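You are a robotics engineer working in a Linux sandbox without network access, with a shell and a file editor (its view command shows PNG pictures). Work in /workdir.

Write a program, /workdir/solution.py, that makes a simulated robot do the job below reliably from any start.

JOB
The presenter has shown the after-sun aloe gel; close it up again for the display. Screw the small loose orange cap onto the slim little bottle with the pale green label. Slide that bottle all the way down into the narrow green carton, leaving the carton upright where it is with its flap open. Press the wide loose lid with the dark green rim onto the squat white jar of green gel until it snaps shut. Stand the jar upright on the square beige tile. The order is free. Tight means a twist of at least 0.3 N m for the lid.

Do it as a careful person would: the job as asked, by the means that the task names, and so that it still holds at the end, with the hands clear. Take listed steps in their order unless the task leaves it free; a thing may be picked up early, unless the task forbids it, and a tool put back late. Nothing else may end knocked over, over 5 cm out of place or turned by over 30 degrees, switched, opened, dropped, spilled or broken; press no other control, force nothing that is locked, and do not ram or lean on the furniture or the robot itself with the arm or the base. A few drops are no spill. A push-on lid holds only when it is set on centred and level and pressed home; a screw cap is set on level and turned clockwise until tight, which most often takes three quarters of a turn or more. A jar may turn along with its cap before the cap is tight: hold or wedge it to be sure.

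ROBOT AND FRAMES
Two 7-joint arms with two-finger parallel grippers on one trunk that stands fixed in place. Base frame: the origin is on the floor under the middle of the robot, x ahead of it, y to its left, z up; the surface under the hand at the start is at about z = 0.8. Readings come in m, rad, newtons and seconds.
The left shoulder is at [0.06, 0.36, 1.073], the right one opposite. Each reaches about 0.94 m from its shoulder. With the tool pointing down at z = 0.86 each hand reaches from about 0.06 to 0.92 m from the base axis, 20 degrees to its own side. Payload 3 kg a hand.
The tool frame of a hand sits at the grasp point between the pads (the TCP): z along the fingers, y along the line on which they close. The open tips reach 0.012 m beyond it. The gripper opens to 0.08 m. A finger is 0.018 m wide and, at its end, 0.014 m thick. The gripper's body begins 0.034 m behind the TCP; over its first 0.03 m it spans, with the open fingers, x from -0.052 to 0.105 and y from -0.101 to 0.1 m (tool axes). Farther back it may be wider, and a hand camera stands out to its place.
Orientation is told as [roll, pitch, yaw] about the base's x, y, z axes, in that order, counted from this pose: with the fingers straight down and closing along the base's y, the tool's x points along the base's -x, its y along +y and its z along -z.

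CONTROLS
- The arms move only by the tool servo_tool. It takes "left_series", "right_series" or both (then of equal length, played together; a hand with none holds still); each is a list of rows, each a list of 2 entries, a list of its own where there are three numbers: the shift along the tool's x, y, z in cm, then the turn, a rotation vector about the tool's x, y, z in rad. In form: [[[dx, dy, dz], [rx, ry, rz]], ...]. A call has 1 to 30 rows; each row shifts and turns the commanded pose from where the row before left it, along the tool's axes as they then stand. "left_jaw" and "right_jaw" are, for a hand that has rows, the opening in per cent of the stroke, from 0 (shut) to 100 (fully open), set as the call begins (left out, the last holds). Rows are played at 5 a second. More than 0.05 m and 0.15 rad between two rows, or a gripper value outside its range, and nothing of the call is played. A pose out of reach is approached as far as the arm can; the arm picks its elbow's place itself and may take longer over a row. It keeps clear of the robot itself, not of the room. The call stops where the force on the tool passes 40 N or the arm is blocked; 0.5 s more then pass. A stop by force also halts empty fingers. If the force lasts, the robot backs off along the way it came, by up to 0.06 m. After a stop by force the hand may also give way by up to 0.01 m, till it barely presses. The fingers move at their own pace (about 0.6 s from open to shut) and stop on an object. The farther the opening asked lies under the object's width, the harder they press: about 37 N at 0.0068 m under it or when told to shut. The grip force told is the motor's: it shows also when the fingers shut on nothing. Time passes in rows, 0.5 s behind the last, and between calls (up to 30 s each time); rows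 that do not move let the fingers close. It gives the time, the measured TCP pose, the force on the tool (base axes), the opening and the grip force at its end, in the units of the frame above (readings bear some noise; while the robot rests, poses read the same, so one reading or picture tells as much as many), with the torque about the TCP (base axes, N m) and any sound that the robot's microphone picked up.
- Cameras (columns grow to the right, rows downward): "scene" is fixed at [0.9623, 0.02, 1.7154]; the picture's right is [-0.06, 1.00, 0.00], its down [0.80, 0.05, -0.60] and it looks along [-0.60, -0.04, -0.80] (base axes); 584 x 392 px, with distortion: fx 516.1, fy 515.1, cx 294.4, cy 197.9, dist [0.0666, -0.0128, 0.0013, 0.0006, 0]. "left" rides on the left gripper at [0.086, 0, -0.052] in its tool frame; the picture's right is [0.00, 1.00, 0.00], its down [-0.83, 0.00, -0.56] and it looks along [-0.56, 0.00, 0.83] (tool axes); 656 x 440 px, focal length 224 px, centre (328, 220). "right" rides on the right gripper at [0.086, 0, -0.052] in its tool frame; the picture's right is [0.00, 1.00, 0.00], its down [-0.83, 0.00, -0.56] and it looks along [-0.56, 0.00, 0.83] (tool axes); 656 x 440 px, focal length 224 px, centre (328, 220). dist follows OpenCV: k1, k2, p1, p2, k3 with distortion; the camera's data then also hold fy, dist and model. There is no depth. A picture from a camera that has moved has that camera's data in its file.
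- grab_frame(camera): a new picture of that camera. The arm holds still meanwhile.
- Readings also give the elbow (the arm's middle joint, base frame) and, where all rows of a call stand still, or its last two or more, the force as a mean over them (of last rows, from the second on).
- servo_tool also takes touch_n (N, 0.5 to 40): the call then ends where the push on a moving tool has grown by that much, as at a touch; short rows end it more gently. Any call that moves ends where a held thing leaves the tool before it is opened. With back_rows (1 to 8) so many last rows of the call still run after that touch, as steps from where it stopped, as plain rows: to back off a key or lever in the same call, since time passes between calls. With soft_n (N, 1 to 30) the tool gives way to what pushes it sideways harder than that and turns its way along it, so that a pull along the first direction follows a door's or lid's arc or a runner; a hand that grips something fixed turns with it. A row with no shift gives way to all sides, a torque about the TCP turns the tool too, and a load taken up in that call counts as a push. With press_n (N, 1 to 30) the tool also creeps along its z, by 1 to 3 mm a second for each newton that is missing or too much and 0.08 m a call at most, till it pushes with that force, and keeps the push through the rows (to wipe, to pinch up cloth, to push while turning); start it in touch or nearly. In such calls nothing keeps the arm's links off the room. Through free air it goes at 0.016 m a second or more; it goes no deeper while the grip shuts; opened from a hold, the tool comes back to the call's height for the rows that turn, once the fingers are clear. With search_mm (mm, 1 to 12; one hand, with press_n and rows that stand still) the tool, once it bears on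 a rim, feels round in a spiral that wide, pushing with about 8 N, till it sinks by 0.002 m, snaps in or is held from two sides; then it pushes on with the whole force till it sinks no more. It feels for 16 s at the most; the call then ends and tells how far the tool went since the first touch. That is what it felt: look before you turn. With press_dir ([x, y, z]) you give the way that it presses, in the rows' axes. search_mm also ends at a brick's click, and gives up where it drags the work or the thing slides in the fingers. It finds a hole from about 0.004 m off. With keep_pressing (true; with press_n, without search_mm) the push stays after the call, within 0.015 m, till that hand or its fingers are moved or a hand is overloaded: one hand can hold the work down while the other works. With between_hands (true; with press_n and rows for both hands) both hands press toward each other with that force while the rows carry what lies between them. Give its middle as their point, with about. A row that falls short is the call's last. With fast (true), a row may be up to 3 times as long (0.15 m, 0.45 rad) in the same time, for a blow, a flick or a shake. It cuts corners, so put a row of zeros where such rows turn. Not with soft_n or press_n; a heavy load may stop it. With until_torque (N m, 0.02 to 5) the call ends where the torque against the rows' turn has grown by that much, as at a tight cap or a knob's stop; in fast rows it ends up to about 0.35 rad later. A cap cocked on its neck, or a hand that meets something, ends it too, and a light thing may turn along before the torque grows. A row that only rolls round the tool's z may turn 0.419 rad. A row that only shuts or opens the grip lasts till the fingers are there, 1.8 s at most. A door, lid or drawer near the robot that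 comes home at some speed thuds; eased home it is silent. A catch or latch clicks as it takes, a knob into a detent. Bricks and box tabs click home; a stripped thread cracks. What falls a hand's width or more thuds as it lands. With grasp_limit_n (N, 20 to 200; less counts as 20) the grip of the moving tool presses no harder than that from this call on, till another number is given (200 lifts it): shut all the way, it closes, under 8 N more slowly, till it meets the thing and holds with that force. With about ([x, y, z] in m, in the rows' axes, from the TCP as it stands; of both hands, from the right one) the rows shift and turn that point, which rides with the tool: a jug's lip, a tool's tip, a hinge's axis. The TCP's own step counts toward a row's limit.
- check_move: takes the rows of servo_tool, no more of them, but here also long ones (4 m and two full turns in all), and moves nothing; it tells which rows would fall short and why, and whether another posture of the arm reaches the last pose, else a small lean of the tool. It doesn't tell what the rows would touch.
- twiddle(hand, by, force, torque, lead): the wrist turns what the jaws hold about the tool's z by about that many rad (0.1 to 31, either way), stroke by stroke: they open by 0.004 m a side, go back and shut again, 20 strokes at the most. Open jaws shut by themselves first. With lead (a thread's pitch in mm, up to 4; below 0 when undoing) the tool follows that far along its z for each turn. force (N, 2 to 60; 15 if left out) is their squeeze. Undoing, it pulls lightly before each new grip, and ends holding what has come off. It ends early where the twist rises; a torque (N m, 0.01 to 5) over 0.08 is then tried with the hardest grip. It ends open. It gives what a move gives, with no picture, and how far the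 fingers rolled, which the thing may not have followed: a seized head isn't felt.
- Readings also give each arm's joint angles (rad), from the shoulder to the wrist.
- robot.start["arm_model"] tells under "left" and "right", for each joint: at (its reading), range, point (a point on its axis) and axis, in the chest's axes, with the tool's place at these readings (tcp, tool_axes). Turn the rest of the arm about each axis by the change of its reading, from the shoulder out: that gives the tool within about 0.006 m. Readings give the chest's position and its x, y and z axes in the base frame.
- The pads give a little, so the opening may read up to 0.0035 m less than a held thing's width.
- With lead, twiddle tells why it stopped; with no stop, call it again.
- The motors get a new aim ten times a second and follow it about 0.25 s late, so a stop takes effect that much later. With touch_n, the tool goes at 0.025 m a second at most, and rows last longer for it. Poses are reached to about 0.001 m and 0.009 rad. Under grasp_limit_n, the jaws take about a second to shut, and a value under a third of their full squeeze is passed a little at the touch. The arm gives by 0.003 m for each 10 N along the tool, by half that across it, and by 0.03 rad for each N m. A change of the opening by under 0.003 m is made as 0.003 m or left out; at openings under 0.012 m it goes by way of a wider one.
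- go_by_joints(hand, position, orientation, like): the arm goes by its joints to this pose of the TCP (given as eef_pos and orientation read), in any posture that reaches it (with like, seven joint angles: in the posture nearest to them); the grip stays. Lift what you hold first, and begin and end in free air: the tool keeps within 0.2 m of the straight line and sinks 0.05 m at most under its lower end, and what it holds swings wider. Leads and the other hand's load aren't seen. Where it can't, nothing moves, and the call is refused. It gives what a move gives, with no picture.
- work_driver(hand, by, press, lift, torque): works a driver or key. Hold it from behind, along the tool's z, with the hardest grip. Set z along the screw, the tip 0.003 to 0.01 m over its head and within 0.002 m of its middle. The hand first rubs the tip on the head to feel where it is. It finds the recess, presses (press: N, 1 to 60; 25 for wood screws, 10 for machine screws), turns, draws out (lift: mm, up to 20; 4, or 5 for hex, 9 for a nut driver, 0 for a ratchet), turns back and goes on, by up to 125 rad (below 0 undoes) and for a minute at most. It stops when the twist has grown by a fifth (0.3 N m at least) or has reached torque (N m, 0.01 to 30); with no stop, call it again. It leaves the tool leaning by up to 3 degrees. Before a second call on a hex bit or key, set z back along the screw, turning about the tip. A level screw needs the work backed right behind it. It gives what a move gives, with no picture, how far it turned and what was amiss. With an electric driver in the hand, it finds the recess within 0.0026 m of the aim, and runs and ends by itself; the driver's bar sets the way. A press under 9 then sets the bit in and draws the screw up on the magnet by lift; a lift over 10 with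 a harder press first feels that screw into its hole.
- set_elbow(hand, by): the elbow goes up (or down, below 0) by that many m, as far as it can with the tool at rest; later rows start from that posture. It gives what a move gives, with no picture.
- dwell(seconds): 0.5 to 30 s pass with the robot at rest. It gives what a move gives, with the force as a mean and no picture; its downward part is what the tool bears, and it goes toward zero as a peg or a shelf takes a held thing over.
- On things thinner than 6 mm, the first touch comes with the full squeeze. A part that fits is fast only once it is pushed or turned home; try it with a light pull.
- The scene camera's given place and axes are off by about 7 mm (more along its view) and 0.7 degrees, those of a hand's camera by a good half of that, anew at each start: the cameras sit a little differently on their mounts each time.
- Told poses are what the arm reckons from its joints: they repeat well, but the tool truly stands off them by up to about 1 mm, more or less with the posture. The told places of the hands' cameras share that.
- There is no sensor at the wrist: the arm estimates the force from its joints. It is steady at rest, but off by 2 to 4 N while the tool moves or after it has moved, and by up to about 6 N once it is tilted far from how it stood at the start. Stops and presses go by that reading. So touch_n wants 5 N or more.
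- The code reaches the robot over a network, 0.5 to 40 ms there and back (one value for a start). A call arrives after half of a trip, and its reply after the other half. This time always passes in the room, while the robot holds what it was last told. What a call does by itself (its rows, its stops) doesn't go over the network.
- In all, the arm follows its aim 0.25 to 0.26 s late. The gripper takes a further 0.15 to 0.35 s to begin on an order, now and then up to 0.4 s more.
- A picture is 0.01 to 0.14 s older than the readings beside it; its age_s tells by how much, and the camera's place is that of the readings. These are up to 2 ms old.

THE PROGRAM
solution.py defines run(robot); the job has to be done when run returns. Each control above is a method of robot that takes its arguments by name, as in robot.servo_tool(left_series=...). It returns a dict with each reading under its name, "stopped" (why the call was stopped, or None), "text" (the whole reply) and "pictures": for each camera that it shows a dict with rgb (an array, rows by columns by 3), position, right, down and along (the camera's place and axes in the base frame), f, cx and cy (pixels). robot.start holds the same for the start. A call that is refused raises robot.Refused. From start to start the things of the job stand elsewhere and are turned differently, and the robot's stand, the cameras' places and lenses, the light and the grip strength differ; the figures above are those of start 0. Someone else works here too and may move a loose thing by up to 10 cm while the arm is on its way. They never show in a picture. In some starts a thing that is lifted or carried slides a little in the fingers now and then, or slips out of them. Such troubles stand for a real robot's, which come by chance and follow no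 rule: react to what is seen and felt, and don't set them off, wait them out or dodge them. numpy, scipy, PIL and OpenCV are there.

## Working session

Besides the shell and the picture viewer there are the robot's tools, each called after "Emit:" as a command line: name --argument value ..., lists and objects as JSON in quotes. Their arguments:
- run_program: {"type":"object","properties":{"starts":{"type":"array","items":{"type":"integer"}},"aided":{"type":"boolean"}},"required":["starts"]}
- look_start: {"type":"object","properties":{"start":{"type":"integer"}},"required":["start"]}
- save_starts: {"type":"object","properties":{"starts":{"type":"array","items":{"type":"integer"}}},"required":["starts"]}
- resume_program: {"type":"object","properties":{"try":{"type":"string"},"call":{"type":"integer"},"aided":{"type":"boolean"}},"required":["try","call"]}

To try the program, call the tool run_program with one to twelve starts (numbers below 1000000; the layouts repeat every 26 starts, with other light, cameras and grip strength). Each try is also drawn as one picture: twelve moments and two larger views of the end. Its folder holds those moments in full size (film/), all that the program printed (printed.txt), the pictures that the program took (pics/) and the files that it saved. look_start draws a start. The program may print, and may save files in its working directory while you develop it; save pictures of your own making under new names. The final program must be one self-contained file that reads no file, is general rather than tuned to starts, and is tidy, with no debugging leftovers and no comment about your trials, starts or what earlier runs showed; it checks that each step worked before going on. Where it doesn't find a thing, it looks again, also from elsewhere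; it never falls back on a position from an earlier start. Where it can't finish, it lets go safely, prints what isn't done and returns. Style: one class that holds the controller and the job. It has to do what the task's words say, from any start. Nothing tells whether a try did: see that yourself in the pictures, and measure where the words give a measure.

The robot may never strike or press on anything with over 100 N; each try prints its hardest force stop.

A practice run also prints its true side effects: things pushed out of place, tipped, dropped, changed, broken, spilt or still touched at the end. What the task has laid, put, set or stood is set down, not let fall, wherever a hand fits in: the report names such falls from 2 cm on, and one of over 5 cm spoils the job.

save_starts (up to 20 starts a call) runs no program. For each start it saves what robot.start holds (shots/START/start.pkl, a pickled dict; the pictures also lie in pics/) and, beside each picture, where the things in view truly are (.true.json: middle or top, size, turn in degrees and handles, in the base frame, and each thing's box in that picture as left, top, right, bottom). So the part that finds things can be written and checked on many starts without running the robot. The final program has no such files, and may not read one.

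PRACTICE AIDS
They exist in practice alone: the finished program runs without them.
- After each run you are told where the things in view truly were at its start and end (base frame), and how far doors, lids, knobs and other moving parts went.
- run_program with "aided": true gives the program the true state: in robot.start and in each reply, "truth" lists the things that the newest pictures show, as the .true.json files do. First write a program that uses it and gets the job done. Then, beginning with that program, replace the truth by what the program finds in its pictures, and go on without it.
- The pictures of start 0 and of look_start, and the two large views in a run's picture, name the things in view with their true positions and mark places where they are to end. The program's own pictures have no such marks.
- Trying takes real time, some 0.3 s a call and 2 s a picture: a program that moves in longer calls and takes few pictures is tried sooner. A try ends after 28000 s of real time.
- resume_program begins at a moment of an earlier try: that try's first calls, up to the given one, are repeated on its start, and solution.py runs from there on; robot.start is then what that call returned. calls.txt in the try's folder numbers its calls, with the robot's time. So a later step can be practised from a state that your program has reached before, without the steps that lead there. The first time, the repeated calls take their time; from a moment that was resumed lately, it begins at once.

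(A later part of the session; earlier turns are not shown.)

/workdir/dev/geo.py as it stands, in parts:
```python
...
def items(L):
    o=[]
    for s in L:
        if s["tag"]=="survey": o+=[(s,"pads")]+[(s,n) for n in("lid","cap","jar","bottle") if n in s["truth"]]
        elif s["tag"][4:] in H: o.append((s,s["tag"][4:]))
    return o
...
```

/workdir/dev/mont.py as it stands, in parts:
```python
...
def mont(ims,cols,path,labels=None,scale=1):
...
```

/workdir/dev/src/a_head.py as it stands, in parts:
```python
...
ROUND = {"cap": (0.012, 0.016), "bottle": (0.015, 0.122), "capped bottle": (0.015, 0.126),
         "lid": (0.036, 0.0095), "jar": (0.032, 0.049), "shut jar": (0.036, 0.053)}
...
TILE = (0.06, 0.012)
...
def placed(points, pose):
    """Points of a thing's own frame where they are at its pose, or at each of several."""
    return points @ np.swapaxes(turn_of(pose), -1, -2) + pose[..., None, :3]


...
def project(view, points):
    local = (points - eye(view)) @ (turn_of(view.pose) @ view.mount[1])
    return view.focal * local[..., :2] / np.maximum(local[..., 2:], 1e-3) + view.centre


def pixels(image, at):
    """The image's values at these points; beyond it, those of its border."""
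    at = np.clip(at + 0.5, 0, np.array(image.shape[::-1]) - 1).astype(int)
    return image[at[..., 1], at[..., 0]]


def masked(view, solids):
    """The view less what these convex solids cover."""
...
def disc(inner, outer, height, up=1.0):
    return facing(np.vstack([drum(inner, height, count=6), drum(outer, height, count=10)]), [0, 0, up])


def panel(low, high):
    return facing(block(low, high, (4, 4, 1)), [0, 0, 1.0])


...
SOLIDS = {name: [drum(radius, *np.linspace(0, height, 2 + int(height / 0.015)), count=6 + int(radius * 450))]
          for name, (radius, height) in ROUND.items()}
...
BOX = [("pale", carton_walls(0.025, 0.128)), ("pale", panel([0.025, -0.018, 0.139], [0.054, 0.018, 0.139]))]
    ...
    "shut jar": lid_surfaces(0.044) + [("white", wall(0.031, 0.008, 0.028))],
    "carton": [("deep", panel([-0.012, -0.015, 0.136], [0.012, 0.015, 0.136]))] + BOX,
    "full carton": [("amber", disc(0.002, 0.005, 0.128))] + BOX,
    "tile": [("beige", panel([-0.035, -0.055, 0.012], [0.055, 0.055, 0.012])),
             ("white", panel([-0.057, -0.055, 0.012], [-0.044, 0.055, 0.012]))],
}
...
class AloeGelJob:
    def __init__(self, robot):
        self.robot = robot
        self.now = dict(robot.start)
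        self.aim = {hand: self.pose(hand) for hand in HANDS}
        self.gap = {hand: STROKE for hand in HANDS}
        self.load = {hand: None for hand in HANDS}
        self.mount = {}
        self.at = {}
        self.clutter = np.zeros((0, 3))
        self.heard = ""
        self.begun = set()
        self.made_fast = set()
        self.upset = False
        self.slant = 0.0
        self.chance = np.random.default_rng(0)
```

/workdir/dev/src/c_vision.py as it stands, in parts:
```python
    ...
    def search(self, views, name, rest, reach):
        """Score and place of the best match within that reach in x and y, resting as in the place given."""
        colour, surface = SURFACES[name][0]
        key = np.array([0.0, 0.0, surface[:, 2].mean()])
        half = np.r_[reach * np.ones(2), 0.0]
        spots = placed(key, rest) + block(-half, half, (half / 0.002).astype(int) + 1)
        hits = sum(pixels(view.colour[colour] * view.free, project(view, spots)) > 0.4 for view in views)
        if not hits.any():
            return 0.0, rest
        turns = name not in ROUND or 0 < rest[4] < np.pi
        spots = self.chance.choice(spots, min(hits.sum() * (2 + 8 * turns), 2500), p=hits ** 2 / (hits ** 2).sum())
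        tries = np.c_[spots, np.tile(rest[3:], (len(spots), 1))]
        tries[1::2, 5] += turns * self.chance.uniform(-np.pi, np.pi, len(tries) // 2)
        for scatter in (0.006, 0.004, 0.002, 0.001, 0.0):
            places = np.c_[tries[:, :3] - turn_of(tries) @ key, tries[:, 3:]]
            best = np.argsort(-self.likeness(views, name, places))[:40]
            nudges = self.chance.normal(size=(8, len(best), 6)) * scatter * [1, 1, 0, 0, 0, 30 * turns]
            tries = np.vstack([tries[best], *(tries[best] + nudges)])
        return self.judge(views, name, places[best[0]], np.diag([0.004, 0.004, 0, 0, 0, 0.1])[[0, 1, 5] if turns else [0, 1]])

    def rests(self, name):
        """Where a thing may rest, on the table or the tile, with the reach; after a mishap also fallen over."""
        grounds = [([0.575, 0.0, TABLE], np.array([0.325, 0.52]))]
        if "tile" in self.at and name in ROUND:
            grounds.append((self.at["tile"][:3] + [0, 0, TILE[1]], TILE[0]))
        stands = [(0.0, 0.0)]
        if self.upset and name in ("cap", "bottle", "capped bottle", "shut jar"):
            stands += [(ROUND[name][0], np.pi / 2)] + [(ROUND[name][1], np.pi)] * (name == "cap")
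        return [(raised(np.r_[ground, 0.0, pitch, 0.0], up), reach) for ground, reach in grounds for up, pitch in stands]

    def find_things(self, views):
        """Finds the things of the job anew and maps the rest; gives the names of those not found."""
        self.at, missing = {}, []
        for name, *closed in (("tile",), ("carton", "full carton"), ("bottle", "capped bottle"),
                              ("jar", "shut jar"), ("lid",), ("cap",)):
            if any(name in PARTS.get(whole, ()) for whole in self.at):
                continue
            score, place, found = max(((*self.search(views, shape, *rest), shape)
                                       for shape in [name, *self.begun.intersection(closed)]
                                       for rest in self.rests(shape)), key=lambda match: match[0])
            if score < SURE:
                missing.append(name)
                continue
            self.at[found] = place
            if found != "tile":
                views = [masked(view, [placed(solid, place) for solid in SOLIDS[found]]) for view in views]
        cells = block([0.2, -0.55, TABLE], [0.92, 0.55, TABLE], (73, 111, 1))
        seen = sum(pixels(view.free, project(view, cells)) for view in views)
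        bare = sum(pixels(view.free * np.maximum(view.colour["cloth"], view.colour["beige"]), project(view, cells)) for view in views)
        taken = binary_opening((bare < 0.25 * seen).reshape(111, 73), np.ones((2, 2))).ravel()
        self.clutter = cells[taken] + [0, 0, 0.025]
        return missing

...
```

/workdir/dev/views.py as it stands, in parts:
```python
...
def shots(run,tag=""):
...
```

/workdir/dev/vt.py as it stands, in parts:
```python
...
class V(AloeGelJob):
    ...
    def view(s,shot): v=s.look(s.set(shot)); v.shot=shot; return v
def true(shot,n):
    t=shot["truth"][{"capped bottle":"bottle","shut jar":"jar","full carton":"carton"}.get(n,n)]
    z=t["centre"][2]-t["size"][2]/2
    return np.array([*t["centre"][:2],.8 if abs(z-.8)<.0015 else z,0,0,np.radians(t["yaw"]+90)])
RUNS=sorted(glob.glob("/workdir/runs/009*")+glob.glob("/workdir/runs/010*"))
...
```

```bash
cd /workdir/dev && cat src/d_job.py; cat src/x_dev.py src/y_plain.py src/z_run.py
```

```text
    # ---- Picking and placing ----

    def held(self, hand, pose=None):
        """The place of the hand's load with the hand at that pose, or where it is aimed."""
        pose, grip = self.aim[hand] if pose is None else pose, self.load[hand][1]
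        return np.r_[placed(grip[:3], pose)[0], pose[3:] + grip[3:]]

    def over(self, hand, point, yaw):
        """The pose at which the hand's load is upright with its foot at the point."""
        pose = np.r_[np.zeros(3), -self.load[hand][1][3:5], yaw]
        pose[:3] = point[:3] - self.held(hand, pose)[:3]
        return pose

    def approach(self, hand, name, plan, height):
        """Finds the thing anew from that height over the planned pose, else from higher up and other sides."""
        for _ in range(4):
            pose, before = plan(), self.obstacles()
            if pose is None:
                raise RuntimeError(f"the {hand} hand cannot get at the {name}")
            was, near = self.at[name], backed(pose, height)
            high = max(near[2] + 0.02, TABLE + 0.2 - (self.load[hand][1][2] if self.load[hand] else 0.0))
            way = np.sign(self.mid_yaw(hand, pose) - pose[5])
            for lookout in [near] + [np.r_[pose[:2], high, 0.0, 0.0, pose[5] + turn * way] for turn in (1.2, 2.4)]:
                self.travel(hand, lookout)
                if self.observe(hand, name):
                    break
            else:
                raise RuntimeError(f"the {name} is not where it was")
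            if np.abs(self.obstacles() - before).max() < 0.01:
                if lookout is not near:
                    self.travel(hand, near)
                middle = np.array([0.0, 0.0, GRIP[name][0] if name in GRIP else 0.0])
                return pose + np.r_[(placed(middle, self.at[name]) - placed(middle, was))[0], np.zeros(3)]
        raise RuntimeError(f"the {name} does not stay where it was seen")

    def holds(self, name):
        """The ways to take a thing as it rests, best first: height along it, width there and leans of the hand."""
        height, width, _ = GRIP[name]
        if self.at[name][4] == 0:
            return [(height, width, (0.0,)), (height, width, LEANS)]
        body = [(z, 2 * ROUND[name][0]) for z in (0.06, 0.085, 0.025) if "bottle" in name]
        return [(height, width, STEEP)] + [(*hold, (0.0, *LEANS)) for hold in [(height, width)] + body]

    def grip_stance(self, hand, name, hold=None, place=None, without=()):
        """The pose for taking a thing with that hold, from straight above if none is given, or None."""
        place = self.at[name] if place is None else place
        height, _, leans = hold or (*GRIP[name][:2], (0.0,))
        point = placed(np.array([0.0, 0.0, height]), place)[0]
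        point[2] = max(point[2], placed(SOLIDS[name][0], place)[:, 2].min() + GRIP["cap"][0])
        yaws = None
        if 0 < place[4] < np.pi:
            yaws = [place[5]] if leans == STEEP else [place[5], place[5] + np.pi]
        return self.stance(hand, point, GRIP[name][2], (name, "tile", *without), leans, yaws)

    def pick(self, hand, name, hold=None):
        self.park(OTHER[hand])
        width, gap = (hold or GRIP[name])[1], GRIP[name][2]
        self.jaws(hand, gap)
        for height in (TABLE + 0.2 - self.grip_height(name), 0.04):
            pose = self.approach(hand, name, lambda: self.grip_stance(hand, name, hold), height)
        self.move(hand, backed(pose, 0.04), backed(pose, 0.018))
        if self.touch(hand, pose, 8.0) and self.pose(hand)[2] > pose[2] + 0.002:
            raise RuntimeError(f"the fingers met something above the {name}")
        if self.pose(hand)[2] < pose[2] - 0.001:
            self.move(hand, raised(self.aim[hand], 0.001))
        self.jaws(hand, 0.0)
        if not -0.004 < self.opening(hand) - width < (0.008 if self.at[name][4] else 0.001):
            self.jaws(hand, gap)
            raise RuntimeError(f"the fingers missed the {name}")
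        place, at = self.at.pop(name), self.pose(hand)
        foot, axis = (place - at)[:3] @ turn_of(at), turn_of(place)[:, 2] @ turn_of(at)
        self.load[hand] = (name, np.array([foot[0], 0.0, foot[2], 0.0, np.arctan2(axis[0], axis[2]), 0.0]))
        self.gap[hand] = width
        self.move(hand, backed(pose, 0.025), step=0.01)
        self.move(hand, backed(pose, 0.06), step=0.02)
        self.observe(hand)

    def grip_height(self, name):
        return self.at[name][2] + GRIP[name][0] * (self.at[name][4] == 0)

    def put_stance(self, hand, place):
        """The pose that sets the load on the place, turned toward upright if the hand can lean that far, or None."""
        name, grip = self.load[hand]
        radius, height = ROUND[name]
        wanted = np.pi / 2 * (abs(self.held(hand)[4]) > 2.4) - grip[4]
        leans = [lean for lean in wanted + np.arange(0, 0.4 * np.arctan(2 * radius / height), 0.1) if abs(lean) < 0.9]
        for lean in leans + [self.aim[hand][4]]:
            lowest = placed(SOLIDS[name][0], self.held(hand, np.array([0, 0, 0, 0, lean, 0.0])))[:, 2].min()
            pose = self.stance(hand, place[:3] - [0, 0, lowest], GRIP[name][2], ("tile",), (lean,), laden=True)
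            if pose is not None:
                pose[2] = place[2] - lowest
                return pose
        return None

    def put(self, hand, place):
        name, pose = self.load[hand][0], self.put_stance(hand, place)
        if pose is None:
            raise RuntimeError(f"there is no room to put the {name} down")
        self.travel(hand, raised(pose, 0.03))
        if not self.touch(hand, raised(pose, -0.015)):
            raise RuntimeError(f"the {name} did not come to stand")
        rest = self.held(hand)
        self.at[name] = np.r_[rest[:2], place[2], np.zeros(3)] if abs(rest[4]) < 0.5 else rest
        self.release(hand, GRIP[name][2])
        self.move(hand, backed(self.aim[hand], 0.05))

    def release(self, hand, gap):
        self.load[hand] = None
        self.jaws(hand, gap)

    def set_on(self, hand, seat, depth):
        """Lowers a cap or lid at points ever farther round its seat, till it sinks past the rim."""
        name = self.load[hand][0]
        for k in range(20):
            pose = seat + np.r_[0.0005 * np.sqrt(k) * np.array([np.cos(2.4 * k), np.sin(2.4 * k)]), np.zeros(4)]
            above = raised(pose, depth + 0.004)
            self.move(hand, raised(self.aim[hand], above[2] - self.aim[hand][2]) if k else raised(above, 0.01), above)
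            if not self.touch(hand, raised(pose, -0.006), step=0.003):
                raise RuntimeError(f"there is nothing under the {name}")
            if self.pose(hand)[2] < seat[2] + 0.5 * depth:
                return
        raise RuntimeError(f"the {name} does not go over the rim")

    def free_spot(self, name, hands, near):
        """A bare place with room around it that all these hands reach."""
        spots = block([0.3, -0.4, TABLE], [0.8, 0.44, TABLE], (26, 43, 1))
        points = np.vstack([self.obstacles((name,)), self.clutter])
        tall = np.where(points[:, 2] > TABLE + 0.07, 0.06, 0.0)
        space = np.array([(np.linalg.norm((points - spot)[:, :2], axis=1) - tall).min(initial=0.1) for spot in spots])
        for spot in spots[np.argsort(np.linalg.norm((spots - near[:3])[:, :2], axis=1) - 5 * space)]:
            place = np.r_[spot, np.zeros(3)]
            if (all(0.37 < np.linalg.norm((spot - self.shoulder(hand))[:2]) < 0.72 for hand in hands)
                    and all(self.grip_stance(hand, name, place=place) is not None for hand in hands)):
                return place
        raise RuntimeError(f"there is no free spot for the {name}")

    def taker(self, name, first):
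        """A hand and a hold with which a thing can be taken where it is, or None."""
        return next(((hand, hold) for hold in self.holds(name) for hand in (first, OTHER[first])
                     if self.grip_stance(hand, name, hold) is not None), None)

    def bring(self, name, to):
        """Sets a thing on a free spot within reach of the hand 'to'."""
        hand, hold = self.taker(name, to) or (None, None)
        if hand is None:
            raise RuntimeError(f"no hand can get at the {name}")
        spot = self.free_spot(name, {hand, to}, self.at[name])
        self.pick(hand, name, hold)
        self.put(hand, spot)

    def lay_open(self, name, hand):
        """Sees to it, with as few moves as will do, that the hand can take a thing from straight above."""
        others = sorted(other for other in set(ROUND) & set(self.at) - {name} if self.at[other][4] == 0)
        for blockers in [(), *combinations(others, 1), (name,), *combinations(others, 2)]:
            if ((name in blockers or self.grip_stance(hand, name, without=blockers) is not None)
                    and all(self.taker(blocker, hand) for blocker in blockers)):
                for blocker in blockers:
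                    self.bring(blocker, hand)
                return
        raise RuntimeError(f"the {name} is hemmed in")

    def take(self, hand, name):
        """Gets a thing into the hand, gripped from straight above, also out of the other hand."""
        if self.load[OTHER[hand]]:
            self.put(OTHER[hand], self.free_spot(name, HANDS, self.aim[OTHER[hand]]))
        if not self.load[hand]:
            self.lay_open(name, hand)
            self.pick(hand, name)

    def make_ready(self, *names):
        """Checks that these things have been found, and stands up those that have fallen over."""
        for _ in range(6):
            for name in names:
                if name not in self.at:
                    raise RuntimeError(f"the {name} is not to be seen")
            fallen = [name for name in names if self.at[name][4]]
            if not fallen:
                return
            self.bring(fallen[0], "left")
            self.survey()
        raise RuntimeError(f"the {fallen[0]} does not stand up")

    # ---- The bottle ----

    def stroke_stance(self, hand):
        """The first pose of a long clockwise stroke over the bottle, or None."""
        point = self.at["bottle"][:3] + [0, 0, GRIP["capped bottle"][0]]
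        first, last = (np.r_[point, 0.0, 0.0, self.mid_yaw(hand, point) + yaw] for yaw in (2.4, -2.4))
        room = self.room(hand, between(first, last, 1.0, 0.15), self.obstacles(("bottle", "cap")), GRIP["cap"][2])
        return first if room > 0.01 and self.reaches(hand, first, last) else None

    def screw(self, hand, angle, sink=0.0, **options):
        """Turns the load clockwise about the upright through its top, sinking by that much on the way."""
        start = self.aim[hand]
        top = placed(np.array([0.0, 0.0, ROUND[self.load[hand][0]][1] - 0.008]), self.held(hand))[0]
        shares = np.linspace(0.0, 1.0, 2 + int(abs(angle) / 0.12))[1:]
        return self.glide(hand, *[np.r_[placed(start[:3] - top, np.r_[top - [0, 0, sink * share], 0, 0, -angle * share])[0],
                                        start[3:] - [0, 0, angle * share]] for share in shares], **options)

    def screw_cap_on(self, hand):
        """Screws the cap onto the standing bottle and lifts the two by it."""
        if self.stroke_stance(hand) is None:
            self.bring("bottle", hand)
        self.take(hand, "cap")
        self.begun.add("capped bottle")
        yaw = self.approach(hand, "bottle", lambda: self.stroke_stance(hand), 0.04)[5]
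        self.set_on(hand, self.over(hand, raised(self.at["bottle"], 0.112), yaw), 0.0095)
        seat = self.pose(hand)[2]
        self.glide(hand, raised(self.aim[hand], -0.0025))
        stopped = self.screw(hand, 4.8, 0.0024)
        self.check_loads()
        grip = self.load[hand][1]
        self.load[hand] = ("capped bottle", np.r_[placed(np.array([0, 0, -TOP["capped bottle"][1]]), grip * [1, 1, 1, 0, 0, 0])[0], 0, 0, 0])
        self.at.pop("bottle")
        if stopped or seat - self.pose(hand)[2] < 0.0012:
            raise RuntimeError("the cap did not take the thread")
        self.move(hand, raised(self.aim[hand], 0.04), step=0.01)
        self.observe(hand)

    def meeting(self, hand):
        """Where the bottle's foot is held, and the poses from which the other hand grips it from the side."""
        helper, points = OTHER[hand], np.vstack([self.obstacles(), self.clutter])
        spots = block([0.4, -0.05, 0.935], [0.6, 0.2, 1.115], (5, 6, 7)) * [1, SIDE[hand], 1]
        for spot in spots[np.argsort(np.linalg.norm((spots - self.aim[hand][:3])[:, :2], axis=1) + 3 * spots[:, 2])]:
            side = np.r_[spot, 0.0, -1.45, SIDE[hand] * np.pi / 2]
            ready = side - np.r_[0.0, 0.07 * SIDE[hand], np.zeros(4)]
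            foot = np.r_[spot - [0, 0, 0.05], 0.0, 0.0, self.mid_yaw(hand, spot) + 2.0]
            top = self.over(hand, foot, foot[5])
            if (self.room(helper, [side, ready], points, STROKE) > 0.025
                    and self.room(hand, between(top, top - [0, 0, 0, 0, 0, 4.0], 1.0, 0.3), points, 0.044, True) > 0.025
                    and self.reaches(helper, side, ready) and self.reaches(hand, top)):
                return foot, ready, side
        raise RuntimeError("there is no room for the hands to meet")

    def tighten_cap(self, hand):
        """The other hand holds the bottle while this one twists the cap tight and grips it anew by its top."""
        helper = OTHER[hand]
        foot, ready, side = self.meeting(hand)
        self.travel(hand, self.over(hand, foot, foot[5]))
        self.observe(hand)
        self.move(hand, self.over(hand, foot, foot[5]))
        self.jaws(helper, STROKE)
        above = np.r_[ready[0], ready[1] - 0.08 * SIDE[hand], 1.16, ready[3:]]
        self.move(helper, above)
        try:
            self.move(helper, ready - np.r_[0.0, 0.02 * SIDE[hand], np.zeros(4)], ready)
            self.move(helper, side, step=0.02)
            self.jaws(helper, 0.0)
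            if abs(self.opening(helper) - 2 * ROUND["bottle"][0]) > 0.004:
                raise RuntimeError("the bottle is not between the fingers")
            self.twist(hand)
            self.made_fast.add("cap")
            name, grip = self.load[hand]
            self.jaws(hand, GRIP[name][2])
            lift = 0.129 + grip[2]
            self.move(hand, raised(self.aim[hand], lift))
            self.jaws(hand, 0.0)
            self.load[hand], self.gap[hand] = (name, raised(grip, -lift)), GRIP[name][1]
        finally:
            self.jaws(helper, STROKE)
            self.move(helper, ready, above)
            self.park(helper)

    def twist(self, hand):
        self.screw(hand, 3.0, until_torque=0.28)
        for _ in range(5):
            self.screw(hand, 0.16)
        self.screw(hand, -0.03)

    def carton_stance(self, hand):
        """The pose with the fingertips just over the carton's mouth, clear of the flap, or None."""
        place = self.at["carton"]
        yaws = [place[5] + turn + off for turn in (0.0, np.pi) for off in (-0.5, 0.0, 0.5)]
        return self.stance(hand, place[:3] + [0, 0, CARTON[2] + TIP + 0.002], 0.032, ("carton", "capped bottle"),
                           yaws=yaws, rise=0.165, least=0.005)

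    def box_bottle(self, hand):
        pose = self.approach(hand, "carton", lambda: self.carton_stance(hand), 0.165)
        mouth = self.over(hand, raised(self.at["carton"], CARTON[2] + 0.008), pose[5])
        self.move(hand, raised(mouth, 0.02), mouth, step=0.02)
        self.begun.add("full carton")
        deep = raised(mouth, pose[2] - mouth[2])
        if self.touch(hand, deep, step=0.005) and self.pose(hand)[2] > deep[2] + 0.005:
            raise RuntimeError("the bottle caught on the carton")
        self.release(hand, 0.032)
        self.at["full carton"] = self.at.pop("carton")
        self.park(hand)

    def bottle_is_packed(self):
        return "full carton" in self.at

    def pack_bottle(self):
        self.make_ready("carton", *(["capped bottle"] if "capped bottle" in self.at else ["bottle", "cap"]))
        if "bottle" in self.at:
            self.screw_cap_on("left")
        if "cap" not in self.made_fast:
            self.take("left", "capped bottle")
            self.tighten_cap("left")
        hand = next((hand for hand in HANDS if self.carton_stance(hand) is not None), "left")
        self.take(hand, "capped bottle")
        self.box_bottle(hand)

    # ---- The jar ----

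    def lid_stance(self, hand):
        return self.stance(hand, self.at["jar"][:3] + [0, 0, 0.057], STROKE, ("jar", "lid"), rise=0.07)

    def tile_stance(self, hand):
        """The pose over the tile's middle, or near it, at which the hand can stand the jar, or None."""
        points = self.at["tile"][:3] + [0, 0, TILE[1] + 0.057] + np.vstack([np.zeros(3), 0.012 * circle(6)])
        poses = (self.stance(hand, point, STROKE, ("tile", "jar", "shut jar"), rise=0.11) for point in points)
        return next((pose for pose in poses if pose is not None), None)

    def shut_jar(self, hand):
        """Presses the lid onto the standing jar till it snaps, and lifts the two by it."""
        if self.lid_stance(hand) is None:
            self.bring("jar", hand)
        self.take(hand, "lid")
        self.begun.add("shut jar")
        yaw = self.approach(hand, "jar", lambda: self.lid_stance(hand), 0.07)[5]
        self.heard = ""
        self.set_on(hand, self.over(hand, raised(self.at["jar"], 0.0448), yaw), 0.0045)
        for _ in range(6):
            self.glide(hand, raised(self.aim[hand], -0.003), step=0.002)
            if "snap" in self.heard or self.now[hand + "_ft_force"][2] > 26:
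                break
        if "snap" not in self.heard:
            raise RuntimeError("the lid did not snap")
        self.made_fast.add("lid")
        grip = self.load[hand][1]
        self.load[hand] = ("shut jar", np.r_[grip[:2], self.at.pop("jar")[2] - self.pose(hand)[2], np.zeros(3)])
        self.move(hand, raised(self.pose(hand), 0.025), step=0.005)

    def jar_is_stood(self):
        if not {"shut jar", "tile"} <= set(self.at) or "lid" not in self.made_fast:
            return False
        jar, tile = self.at["shut jar"], self.at["tile"]
        return jar[4] == 0 and np.abs((jar - tile)[:3] @ turn_of(tile))[:2].max() < TILE[0] - ROUND["jar"][0]

    def stand_jar(self):
        self.make_ready("tile", *(["shut jar"] if "shut jar" in self.at else ["jar", "lid"]))
        hands = sorted(HANDS[::-1], key=lambda hand: (self.tile_stance(hand) is None) + 2 * sum(
            self.grip_stance(hand, name) is None for name in ("jar", "lid") if name in self.at))
        if "jar" in self.at:
            self.shut_jar(hands[0])
        hand = next((hand for hand in hands if self.tile_stance(hand) is not None), hands[0])
        self.take(hand, "shut jar")
        self.made_fast.add("lid")
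        pose = self.approach(hand, "tile", lambda: self.tile_stance(hand), 0.11)
        self.put(hand, np.r_[pose[:2], TABLE + TILE[1]])
        self.park(hand)

    # ---- The job ----

    def let_go(self, hand):
        """Sets down what the hand holds, on a free spot if it can, and takes the hand out of the way."""
        self.aim[hand] = self.pose(hand)
        with suppress(RuntimeError):
            if self.load[hand]:
                self.move(hand, raised(self.aim[hand], 0.05), step=0.01)
                self.observe(hand)
        with suppress(RuntimeError):
            if self.load[hand]:
                self.put(hand, self.free_spot(self.load[hand][0], (hand,), self.aim[hand]))
        with suppress(RuntimeError):
            if self.load[hand]:
                self.touch(hand, raised(self.aim[hand], TABLE - self.aim[hand][2]))
                self.release(hand, GRIP[self.load[hand][0]][2])
        with suppress(RuntimeError):
            self.park(hand)

    def work(self):
        tasks = [(self.pack_bottle, self.bottle_is_packed, "the bottle is not capped and in its carton"),
                 (self.stand_jar, self.jar_is_stood, "the jar is not shut and on its tile")]
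        for tries_left in range(10, -1, -1):
            try:
                self.survey()
                undone = [task for task, is_done, _ in tasks if not is_done()]
                if not undone or not tries_left:
                    break
                for task in undone:
                    task()
            except (RuntimeError, self.robot.Refused) as setback:
                print("Setback:", setback)
                for hand in HANDS:
                    self.let_go(hand)
                self.upset, self.slant = True, self.chance.uniform(-2.0, 2.0)
                tasks.reverse()
        for _, is_done, lack in tasks:
            if not is_done():
                print("Not done:", lack)


import json, traceback, time
class Dev(AloeGelJob):
    def __init__(self, robot):
        super().__init__(robot)
        self.f = open("out.txt", "w"); self.T = {}; self.calls = 0; self.shots = []; self.absorb(robot.start)
    def absorb(self, reply):
        for t in reply.get("truth") or []:
            n = t["name"]
            if n == "lid": n = "cap" if t["size"][0] < 0.04 else "lid"
            if n == "gel carton" and "top" in t: continue
            n = {"aloe gel bottle": "bottle", "aloe gel jar": "jar", "gel carton": "carton", "swatch tile": "tile"}.get(n, n)
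            if n in ("cap", "bottle", "jar", "lid", "carton", "tile"): self.T[n] = t
    def note(self, *a):
        print("  #", *[np.round(x, 4) if isinstance(x, (float, np.ndarray)) else x for x in a], file=self.f, flush=True)
    def who(self):
        return "/".join([f.name for f in traceback.extract_stack()[:-2] if f.name not in ("glide", "servo", "run", "work", "<module>", "_run_code", "_run_module_as_main", "move", "look")][-2:])
    def servo(self, hand, rows, **o):
        before = dict(self.T)
        s = super().servo(hand, rows, **o); self.calls += 1; self.absorb(self.now); n = self.now
        ch = [f"{k}{v['centre']}y{v['yaw']:.0f}t{v['tilt']}" for k, v in self.T.items() if k in before and (v["centre"], v["yaw"], v["tilt"]) != (before[k]["centre"], before[k]["yaw"], before[k]["tilt"])]
        print(f"{self.calls} t{n['time']:.0f} {self.who()} {hand[0]} {n[hand+'_eef_pos']}{n[hand+'_orientation']} F{n[hand+'_ft_force']} Tz{n[hand+'_torque'][2]} o{n[hand+'_opening']} g{n[hand+'_gripper_force']} {('TOUCH' if 'as much as was asked' in (s or '') else s or '')[:120]} {n.pop('heard', '')} {' '.join(ch)}".replace(", ", ","), file=self.f, flush=True)
        return s
    def look(self, hand):
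        robot = self.robot; got = {}
        class R:
            start = robot.start
            def grab_frame(s, camera): got.update(robot.grab_frame(camera=camera)); return got
        self.robot = R()
        try: v = super().look(hand)
        finally: self.robot = robot
        self.calls += 1; self.absorb(got); L = self.load[hand]
        self.shots.append(dict(call=self.calls, cam=hand, tag=self.who(), truth=dict(self.T), pose=self.pose(hand).tolist(), opening=self.opening(hand), load=L and (L[0], L[1].tolist()), at={k: p.tolist() for k, p in self.at.items()}))
        json.dump(self.shots, open("shots.json", "w")); self.note("shot", len(self.shots) - 1, self.who())
        return v
    def err(self, n, p):
        t = self.T.get({"capped bottle": "bottle", "shut jar": "jar", "full carton": "carton"}.get(n, n))
        if t is None: return np.round(p, 3).tolist()
        return np.round(1e3 * (placed(np.array([0, 0, t["size"][2] / 2]), p)[0] - t["centre"]), 1).tolist()
    def search(self, views, name, rest, reach):
        s, p = super().search(views, name, rest, reach); self.sc[name] = max(self.sc.get(name, 0), round(float(s), 2)); return s, p
    sc = {}
    def find_things(self, views):
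        self.sc = {}; m = super().find_things(views)
        self.note("found", {n: (self.sc[n], self.err(n, p), round(float(p[4]), 1)) for n, p in self.at.items()}, "missing", [(n, self.sc[n]) for n in m], len(self.clutter)); return m
    def observe(self, hand, wanted=None):
        old = dict(self.at); self.sc = {}; r = super().observe(hand, wanted)
        self.note("saw", wanted, r, wanted and (self.sc[wanted], self.err(wanted, self.at[wanted])), [("MOVED", n, self.sc[n], self.err(n, p)) for n, p in self.at.items() if np.linalg.norm((p - old[n])[:2]) > 0.012]); return r
    def judge(self, *a):
        r = super().judge(*a); self.best = max(getattr(self, "best", 0), r[0]); return r
    def inspect(self, hand, view):
        self.best = 0
        try: super().inspect(hand, view)
        finally: n, g = self.load[hand]; self.note("held", n, round(float(self.best), 2), g, self.err(n, self.held(hand, self.pose(hand))))
    def let_go(self, hand):
        if hand == "left": self.note("SETBACK", traceback.format_exc().strip().splitlines()[-1])
        super().let_go(hand)


def run(robot):
    Dev(robot).work()


def run(robot):
    AloeGelJob(robot).work()
```

```bash
cd /workdir/dev && cat vt.py views.py mont.py; ls ../runs | tail -20; grep -n "found\|shot.*survey" ../runs/011_start1062/out.txt | head -30
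```

```text
import sys, glob, time, numpy as np, cv2, os
from views import *
src="".join(open("src/"+f).read() for f in ("a_head.py","b_motion.py","c_vision.py","d_job.py"))
if not os.path.exists("vmod.py") or open("vmod.py").read()!=src: open("vmod.py","w").write(src)
import vmod; from vmod import *
class Fake:
    def __init__(s): s.start={h+k:[0,0,0] for h in HANDS for k in("_eef_pos","_orientation")}
    def grab_frame(s,camera): return {"pictures":{camera:s.pic}}
class V(AloeGelJob):
    def __init__(s): s.P={h:np.zeros(6) for h in HANDS}; s.O={}; super().__init__(Fake())
    def pose(s,h): return s.P[h].copy()
    def opening(s,h): return s.O[h]
    def set(s,shot): s.robot.pic=shot["pic"]; h=shot["cam"]; s.P[h]=np.array(shot["pose"]); s.O[h]=shot["opening"]; return h
    def view(s,shot): v=s.look(s.set(shot)); v.shot=shot; return v
def true(shot,n):
    t=shot["truth"][{"capped bottle":"bottle","shut jar":"jar","full carton":"carton"}.get(n,n)]
    z=t["centre"][2]-t["size"][2]/2
    return np.array([*t["centre"][:2],.8 if abs(z-.8)<.0015 else z,0,0,np.radians(t["yaw"]+90)])
RUNS=sorted(glob.glob("/workdir/runs/009*")+glob.glob("/workdir/runs/010*"))
def setup(r):
    A=shots(r); j=V(); return j,A,[j.view(s) for s in A if s["tag"]=="survey"][:4]
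import sys, json, cv2, glob, numpy as np
from mont import mont
def pic(path):
    p=json.load(open(path[:-4]+".json"))
    for k in ("position","right","down","along"): p[k]=np.array(p[k])
    p["rgb"]=cv2.imread(path)[:,:,::-1].copy()
    return p
def shots(run,tag=""):
    out=[]; files=sorted(f for f in glob.glob(run+"/pics/*.png") if not f.split("/")[-1].startswith("000"))
    S=json.load(open(run+"/shots.json"))
    assert len(S)==len(files),(run,len(S),len(files))
    for s,f in zip(S,files):
        if s["tag"].startswith(tag):
            s["pic"]=pic(f); s["run"]=run; s["file"]=f; out.append(s)
    return out
import cv2, numpy as np
def mont(ims,cols,path,labels=None,scale=1):
    h=max(i.shape[0] for i in ims); w=max(i.shape[1] for i in ims); out=[]
    for k,i in enumerate(ims):
        if i.ndim==2: i=np.dstack([i]*3)
        o=np.zeros((h,w,3),np.uint8); o[:i.shape[0],:i.shape[1]]=np.clip(i[:,:,::-1],0,255)
        if scale!=1: o=cv2.resize(o,None,fx=scale,fy=scale,interpolation=cv2.INTER_AREA if scale<1 else cv2.INTER_CUBIC)
        cv2.putText(o,str(labels[k] if labels else k),(4,16),0,0.5,(0,0,255),1); out.append(o)
    while len(out)%cols: out.append(out[0]*0)
    cv2.imwrite(path,np.vstack([np.hstack(out[i:i+cols]) for i in range(0,len(out),cols)]))
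009_start0
009_start1
009_start10
009_start11
009_start2
009_start4
009_start8
009_start9
010_start1052
010_start1053
010_start1054
010_start1055
010_start1056
010_start1057
010_start1058
010_start1059
010_start1060
010_start1061
011_start1058
011_start1062
5:  # shot 0 survey
7:  # shot 1 survey
12:  # shot 2 survey
14:  # shot 3 survey
17:  # found {'tile': (0.82, [0.9, -3.1, 0.0], 0.0), 'carton': (0.93, [0.8, -0.3, 0.0], 0.0), 'bottle': (0.87, [0.6, -0.7, 0.0], 0.0), 'jar': (0.91, [0.9, -0.3, -0.5], 0.0), 'lid': (0.84, [0.7, -1.2, 0.0], 0.0), 'cap': (0.96, [1.1, -0.7, 0.0], 0.0)} missing [] 2132
138:  # shot 19 survey
140:  # shot 20 survey
145:  # shot 21 survey
147:  # shot 22 survey
150:  # found {'full carton': (0.92, [0.8, -0.0, 0.0], 0.0), 'shut jar': (0.61, [0.2, -12.1, -12.5], 0.0)} missing [('tile', 0.27)] 2029
153:  # shot 23 survey
157:  # shot 24 survey
159:  # found {'full carton': (0.92, [0.8, -0.0, 0.0], 0.0), 'shut jar': (0.57, [-2.6, -7.3, -12.5], 0.0)} missing [('tile', 0.32)] 2035
162:  # shot 25 survey
166:  # shot 26 survey
168:  # found {'full carton': (0.92, [0.4, -0.3, 0.0], 0.0), 'shut jar': (0.53, [-1.8, -7.3, -12.5], 0.0)} missing [('tile', 0.33)] 2692
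172:  # shot 27 survey
174:  # shot 28 survey
178:  # shot 29 survey
181:  # shot 30 survey
183:  # found {'full carton': (0.95, [0.2, 0.2, 0.0], 0.0), 'shut jar': (0.7, [0.1, -12.3, -12.5], 0.0)} missing [('tile', 0.28)] 2023
186:  # shot 31 survey
190:  # shot 32 survey
192:  # found {'full carton': (0.95, [0.2, 0.2, 0.0], 0.0), 'shut jar': (0.53, [-1.4, -1.6, -1.0], 1.6)} missing [('tile', 0.32)] 2033
195:  # shot 33 survey
199:  # shot 34 survey
201:  # found {'full carton': (0.93, [0.3, -0.0, 0.0], 0.0), 'shut jar': (0.52, [-1.4, -9.0, -12.5], 0.0)} missing [('tile', 0.34)] 2693
206:  # shot 35 survey
208:  # shot 36 survey
212:  # shot 37 survey
```

```bash
cd /workdir/dev && cat > t4.py <<'E'
from vt import *
ims=[]
for r in ("/workdir/runs/011_start1062","/workdir/runs/011_start1058"):
    A=[s for s in shots(r) if s["tag"]=="survey"][4:8]
    ims+=[s["pic"]["rgb"] for s in A]
mont(ims,2,"v/a.png",scale=0.9)
E
python t4.py
```

```text
(no output)
```

View /workdir/dev/v/a.png

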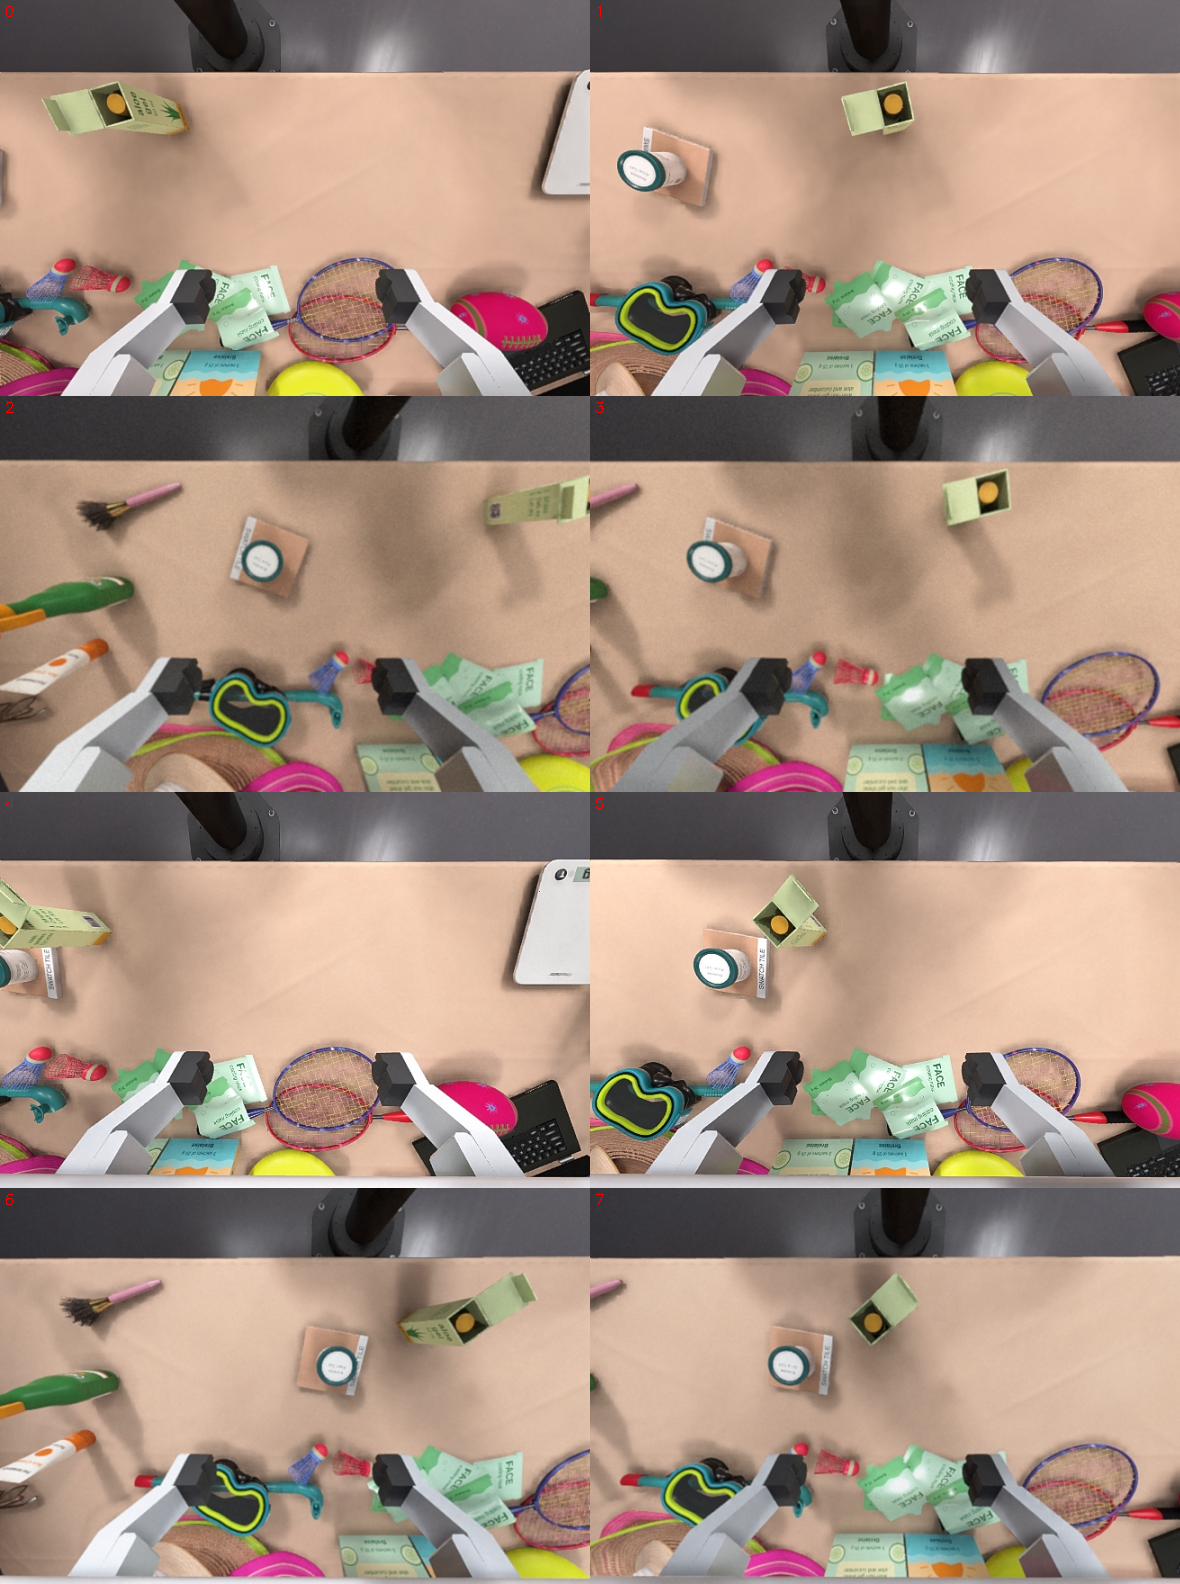

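```bash
cd /workdir/dev && python - <<'E'
import re
p="src/c_vision.py"; s=open(p).read()
s=s.replace('''        key = np.array([0.0, 0.0, surface[:, 2].mean()])
''','''        key = surface[:, :3].mean(axis=0)
''')
s=s.replace('''        hits = sum(pixels(view.colour[colour] * view.free, project(view, spots)) > 0.4 for view in views)
        if not hits.any():
            return 0.0, rest
        turns = name not in ROUND or 0 < rest[4] < np.pi
        spots = self.chance.choice(spots, min(hits.sum() * (2 + 8 * turns), 2500), p=hits ** 2 / (hits ** 2).sum())
''','''        hits = sum(pixels(view.colour[colour] * view.free, project(view, spots)) > 0.4 for view in views)
        turns, odds = name not in ROUND or 0 < rest[4] < np.pi, hits ** 2 + 0.001
        spots = self.chance.choice(spots, np.clip(hits.sum() * (2 + 8 * turns), 50, 2500), p=odds / odds.sum())
''')
s=s.replace('''        if "tile" in self.at and name in ROUND:
            grounds.append((self.at["tile"][:3] + [0, 0, TILE[1]], TILE[0]))
''','''        if self.tile is not None and name in ROUND:
            grounds.append((self.tile[:3] + [0, 0, TILE[1]], TILE[0]))
''')
s=s.replace('''        self.at, missing = {}, []
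        for name, *closed in (("tile",), ("carton", "full carton"), ("bottle", "capped bottle"),
                              ("jar", "shut jar"), ("lid",), ("cap",)):
''','''        self.tile, self.at, missing = self.at.get("tile", self.tile), {}, []
        for name, *closed in (("carton", "full carton"), ("bottle", "capped bottle"), ("jar", "shut jar"),
                              ("lid",), ("cap",), ("tile",)):
''')
s=s.replace('''            if found != "tile":
                views = [masked(view, [placed(solid, place) for solid in SOLIDS[found]]) for view in views]
''','''            if found != "tile":
                views = [masked(view, [placed(solid, place) for solid in SOLIDS[found]]) for view in views]
''')
open(p,"w").write(s)
p="src/a_head.py"; s=open(p).read()
s=s.replace('''    "tile": [("beige", panel([-0.035, -0.055, 0.012], [0.055, 0.055, 0.012])),
''','''    "tile": [("beige", panel([0.04, -0.055, 0.012], [0.055, 0.055, 0.012])),
             ("beige", panel([-0.035, -0.055, 0.012], [0.035, 0.055, 0.012])),
''')
s=s.replace('''        self.at = {}
''','''        self.at = {}
        self.tile = None
''')
open(p,"w").write(s)
E
cat > t4.py <<'E'
from vt import *
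class W(V):
    sc={}
    def search(s,views,name,rest,reach):
        a,p=super().search(views,name,rest,reach); s.sc[name]=max(s.sc.get(name,0),round(float(a),2)); return a,p
for r in ("/workdir/runs/011_start1062","/workdir/runs/011_start1058"):
    A=[s for s in shots(r) if s["tag"]=="survey"]
    j=W()
    for k in (0,4,12):
        vs=[j.view(s) for s in A[k:k+4]]; j.sc={}
        t=time.time(); m=j.find_things(vs)
        print(r[-4:],k,m,{n:(j.sc[n],np.round(1e3*(p-true(A[k+3],n))[:3],1).tolist()) for n,p in j.at.items()},j.sc,round(time.time()-t,1))
        j.begun={"shut jar","full carton","capped bottle"}
E
python t4.py
```

```text
1062 0 [] {'carton': (0.93, [0.8, -0.3, 0.0]), 'bottle': (0.87, [0.6, -0.7, 0.0]), 'jar': (0.91, [0.9, -0.3, 0.0]), 'lid': (0.84, [0.7, -1.2, 0.0]), 'cap': (0.96, [1.1, -0.7, 0.0]), 'tile': (0.82, [1.0, -3.2, 0.0])} {'carton': 0.93, 'bottle': 0.87, 'jar': 0.91, 'lid': 0.84, 'cap': 0.96, 'tile': 0.82} 1.3
1062 4 [] {'full carton': (0.92, [0.8, -0.0, 0.0]), 'shut jar': (0.85, [-0.9, -0.8, -0.5]), 'tile': (0.8, [0.9, -2.3, 0.0])} {'carton': 0.81, 'full carton': 0.92, 'jar': 0.17, 'shut jar': 0.85, 'tile': 0.8} 1.2
1062 12 [] {'full carton': (0.95, [0.2, 0.2, 0.0]), 'shut jar': (0.89, [-1.0, -0.3, -0.5]), 'tile': (0.82, [0.5, -2.0, 0.0])} {'carton': 0.83, 'full carton': 0.95, 'jar': 0.17, 'shut jar': 0.89, 'tile': 0.82} 1.2
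1058 0 [] {'carton': (0.88, [-0.6, 0.1, 0.0]), 'bottle': (0.76, [0.2, -1.0, 0.0]), 'jar': (0.77, [-0.2, -0.7, 0.0]), 'lid': (0.79, [-0.7, -0.1, 0.0]), 'cap': (0.84, [-0.4, -0.9, 0.0]), 'tile': (0.81, [1.9, 1.7, 0.0])} {'carton': 0.88, 'bottle': 0.76, 'jar': 0.77, 'lid': 0.79, 'cap': 0.84, 'tile': 0.81} 1.0
1058 4 [] {'full carton': (0.83, [-1.4, 1.3, 0.0]), 'shut jar': (0.77, [-1.5, 0.9, -0.5]), 'tile': (0.79, [0.9, 2.1, 0.0])} {'carton': 0.3, 'full carton': 0.83, 'jar': 0.25, 'shut jar': 0.77, 'tile': 0.79} 1.2
1058 12 [] {'full carton': (0.83, [-0.2, 0.3, 0.0]), 'shut jar': (0.85, [-1.2, 0.5, -0.5]), 'tile': (0.79, [1.3, 1.9, 0.0])} {'carton': 0.37, 'full carton': 0.83, 'jar': 0.3, 'shut jar': 0.85, 'tile': 0.79} 1.2
```

```bash
cd /workdir/dev && python - <<'E'
p="src/a_head.py"; s=open(p).read()
s=s.replace('''    "carton": [("deep", panel([-0.012, -0.015, 0.136], [0.012, 0.015, 0.136]))] + BOX,
''','''    "carton": [("deep", panel([-0.012, -0.015, 0.136], [0.012, 0.015, 0.136])), ("deep", disc(0.002, 0.005, 0.128))] + BOX,
''')
open(p,"w").write(s)
E
python t4.py | cut -c1-400 | sed 's/.*} {/{/' ; cat > t5.py <<'E'
from vt import *
class W(V):
    sc={}
    def search(s,views,name,rest,reach):
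        a,p=super().search(views,name,rest,reach); s.sc[name]=max(s.sc.get(name,0),round(float(a),2)); return a,p
for r in RUNS:
    A=[s for s in shots(r) if s["tag"]=="survey"]
    j=W(); j.begun={"shut jar","full carton","capped bottle"}
    vs=[j.view(s) for s in A[:4]]; j.sc={}
    m=j.find_things(vs)
    print(r[-4:],m,[round(float(np.linalg.norm(1e3*(p-true(A[3],n))[:3])),1) for n,p in j.at.items()],list(j.sc.values()))
print(list(j.sc))
E
python t5.py
```

```text
{'carton': 0.93, 'bottle': 0.87, 'jar': 0.91, 'lid': 0.84, 'cap': 0.96, 'tile': 0.82} 1.2
{'carton': 0.23, 'full carton': 0.92, 'jar': 0.17, 'shut jar': 0.85, 'tile': 0.8} 1.4
{'carton': 0.35, 'full carton': 0.95, 'jar': 0.17, 'shut jar': 0.89, 'tile': 0.82} 1.3
{'carton': 0.88, 'bottle': 0.76, 'jar': 0.77, 'lid': 0.79, 'cap': 0.84, 'tile': 0.81} 1.2
{'carton': 0.23, 'full carton': 0.83, 'jar': 0.25, 'shut jar': 0.77, 'tile': 0.79} 1.3
{'carton': 0.34, 'full carton': 0.83, 'jar': 0.3, 'shut jar': 0.85, 'tile': 0.79} 1.3
art0 [] [0.8, 1.0, 0.9, 1.1, 0.7, 1.8] [0.95, 0.07, 0.86, 0.14, 0.93, 0.16, 0.91, 0.96, 0.79]
art1 [] [0.3, 0.9, 0.9, 0.4, 1.0, 3.6] [0.91, 0.17, 0.79, 0.15, 0.87, 0.12, 0.81, 0.92, 0.82]
rt10 [] [0.2, 0.7, 1.2, 0.7, 0.6, 2.1] [0.92, 0.11, 0.78, 0.06, 0.87, 0.2, 0.89, 0.91, 0.81]
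rt11 [] [1.1, 1.7, 3.2, 1.8, 3.0, 2.9] [0.85, 0.2, 0.79, 0.19, 0.88, 0.21, 0.85, 0.82, 0.68]
art2 [] [0.6, 0.9, 0.8, 0.9, 0.8, 1.6] [0.82, 0.12, 0.77, 0.09, 0.84, 0.2, 0.86, 0.9, 0.72]
art4 [] [1.0, 1.5, 1.4, 2.5, 1.8, 1.0] [0.98, 0.11, 0.92, 0.34, 0.99, 0.08, 0.9, 0.99, 0.94]
art8 [] [0.1, 0.6, 1.1, 1.4, 1.1, 1.9] [0.93, 0.18, 0.88, 0.14, 0.89, 0.11, 0.81, 0.91, 0.85]
art9 [] [0.9, 0.9, 0.4, 0.9, 2.6, 3.5] [0.84, 0.13, 0.73, 0.08, 0.8, 0.15, 0.66, 0.84, 0.62]
1052 ['tile'] [1.1, 1.0, 1.4, 1.1, 1.6] [0.95, 0.19, 0.87, 0.14, 0.94, 0.19, 0.9, 0.95, 0.33]
1053 [] [1.9, 1.2, 1.5, 1.5, 0.8, 5.4] [0.91, 0.1, 0.79, 0.13, 0.92, 0.21, 0.81, 0.88, 0.78]
1054 ['tile'] [1.4, 2.2, 2.2, 2.6, 1.9] [0.84, 0.08, 0.89, 0.11, 0.9, 0.2, 0.88, 0.95, 0.25]
1055 [] [1.1, 1.0, 1.6, 1.4, 0.3, 2.7] [0.8, 0.14, 0.77, 0.21, 0.79, 0.14, 0.77, 0.81, 0.8]
1056 [] [1.3, 1.8, 2.5, 2.0, 2.9, 3.4] [0.93, 0.65, 0.91, 0.07, 0.96, 0.18, 0.96, 0.98, 0.82]
1057 [] [0.3, 0.8, 1.1, 1.1, 0.9, 4.5] [0.94, 0.12, 0.88, 0.13, 0.92, 0.14, 0.91, 0.97, 0.85]
1058 [] [1.0, 1.2, 0.7, 1.4, 1.4, 2.3] [0.91, 0.12, 0.7, 0.17, 0.77, 0.11, 0.82, 0.86, 0.81]
1059 [] [0.7, 1.2, 2.5, 0.7, 1.3, 3.1] [0.77, 0.04, 0.79, 0.13, 0.85, 0.15, 0.78, 0.77, 0.81]
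1060 [] [1.5, 1.6, 2.1, 2.1, 1.5, 4.2] [0.92, 0.1, 0.9, 0.24, 0.89, 0.16, 0.85, 0.86, 0.78]
1061 [] [0.8, 1.3, 1.0, 1.8, 1.2, 4.7] [0.99, 0.19, 0.89, 0.11, 0.93, 0.15, 0.92, 0.97, 0.85]
['carton', 'full carton', 'bottle', 'capped bottle', 'jar', 'shut jar', 'lid', 'cap', 'tile']
```

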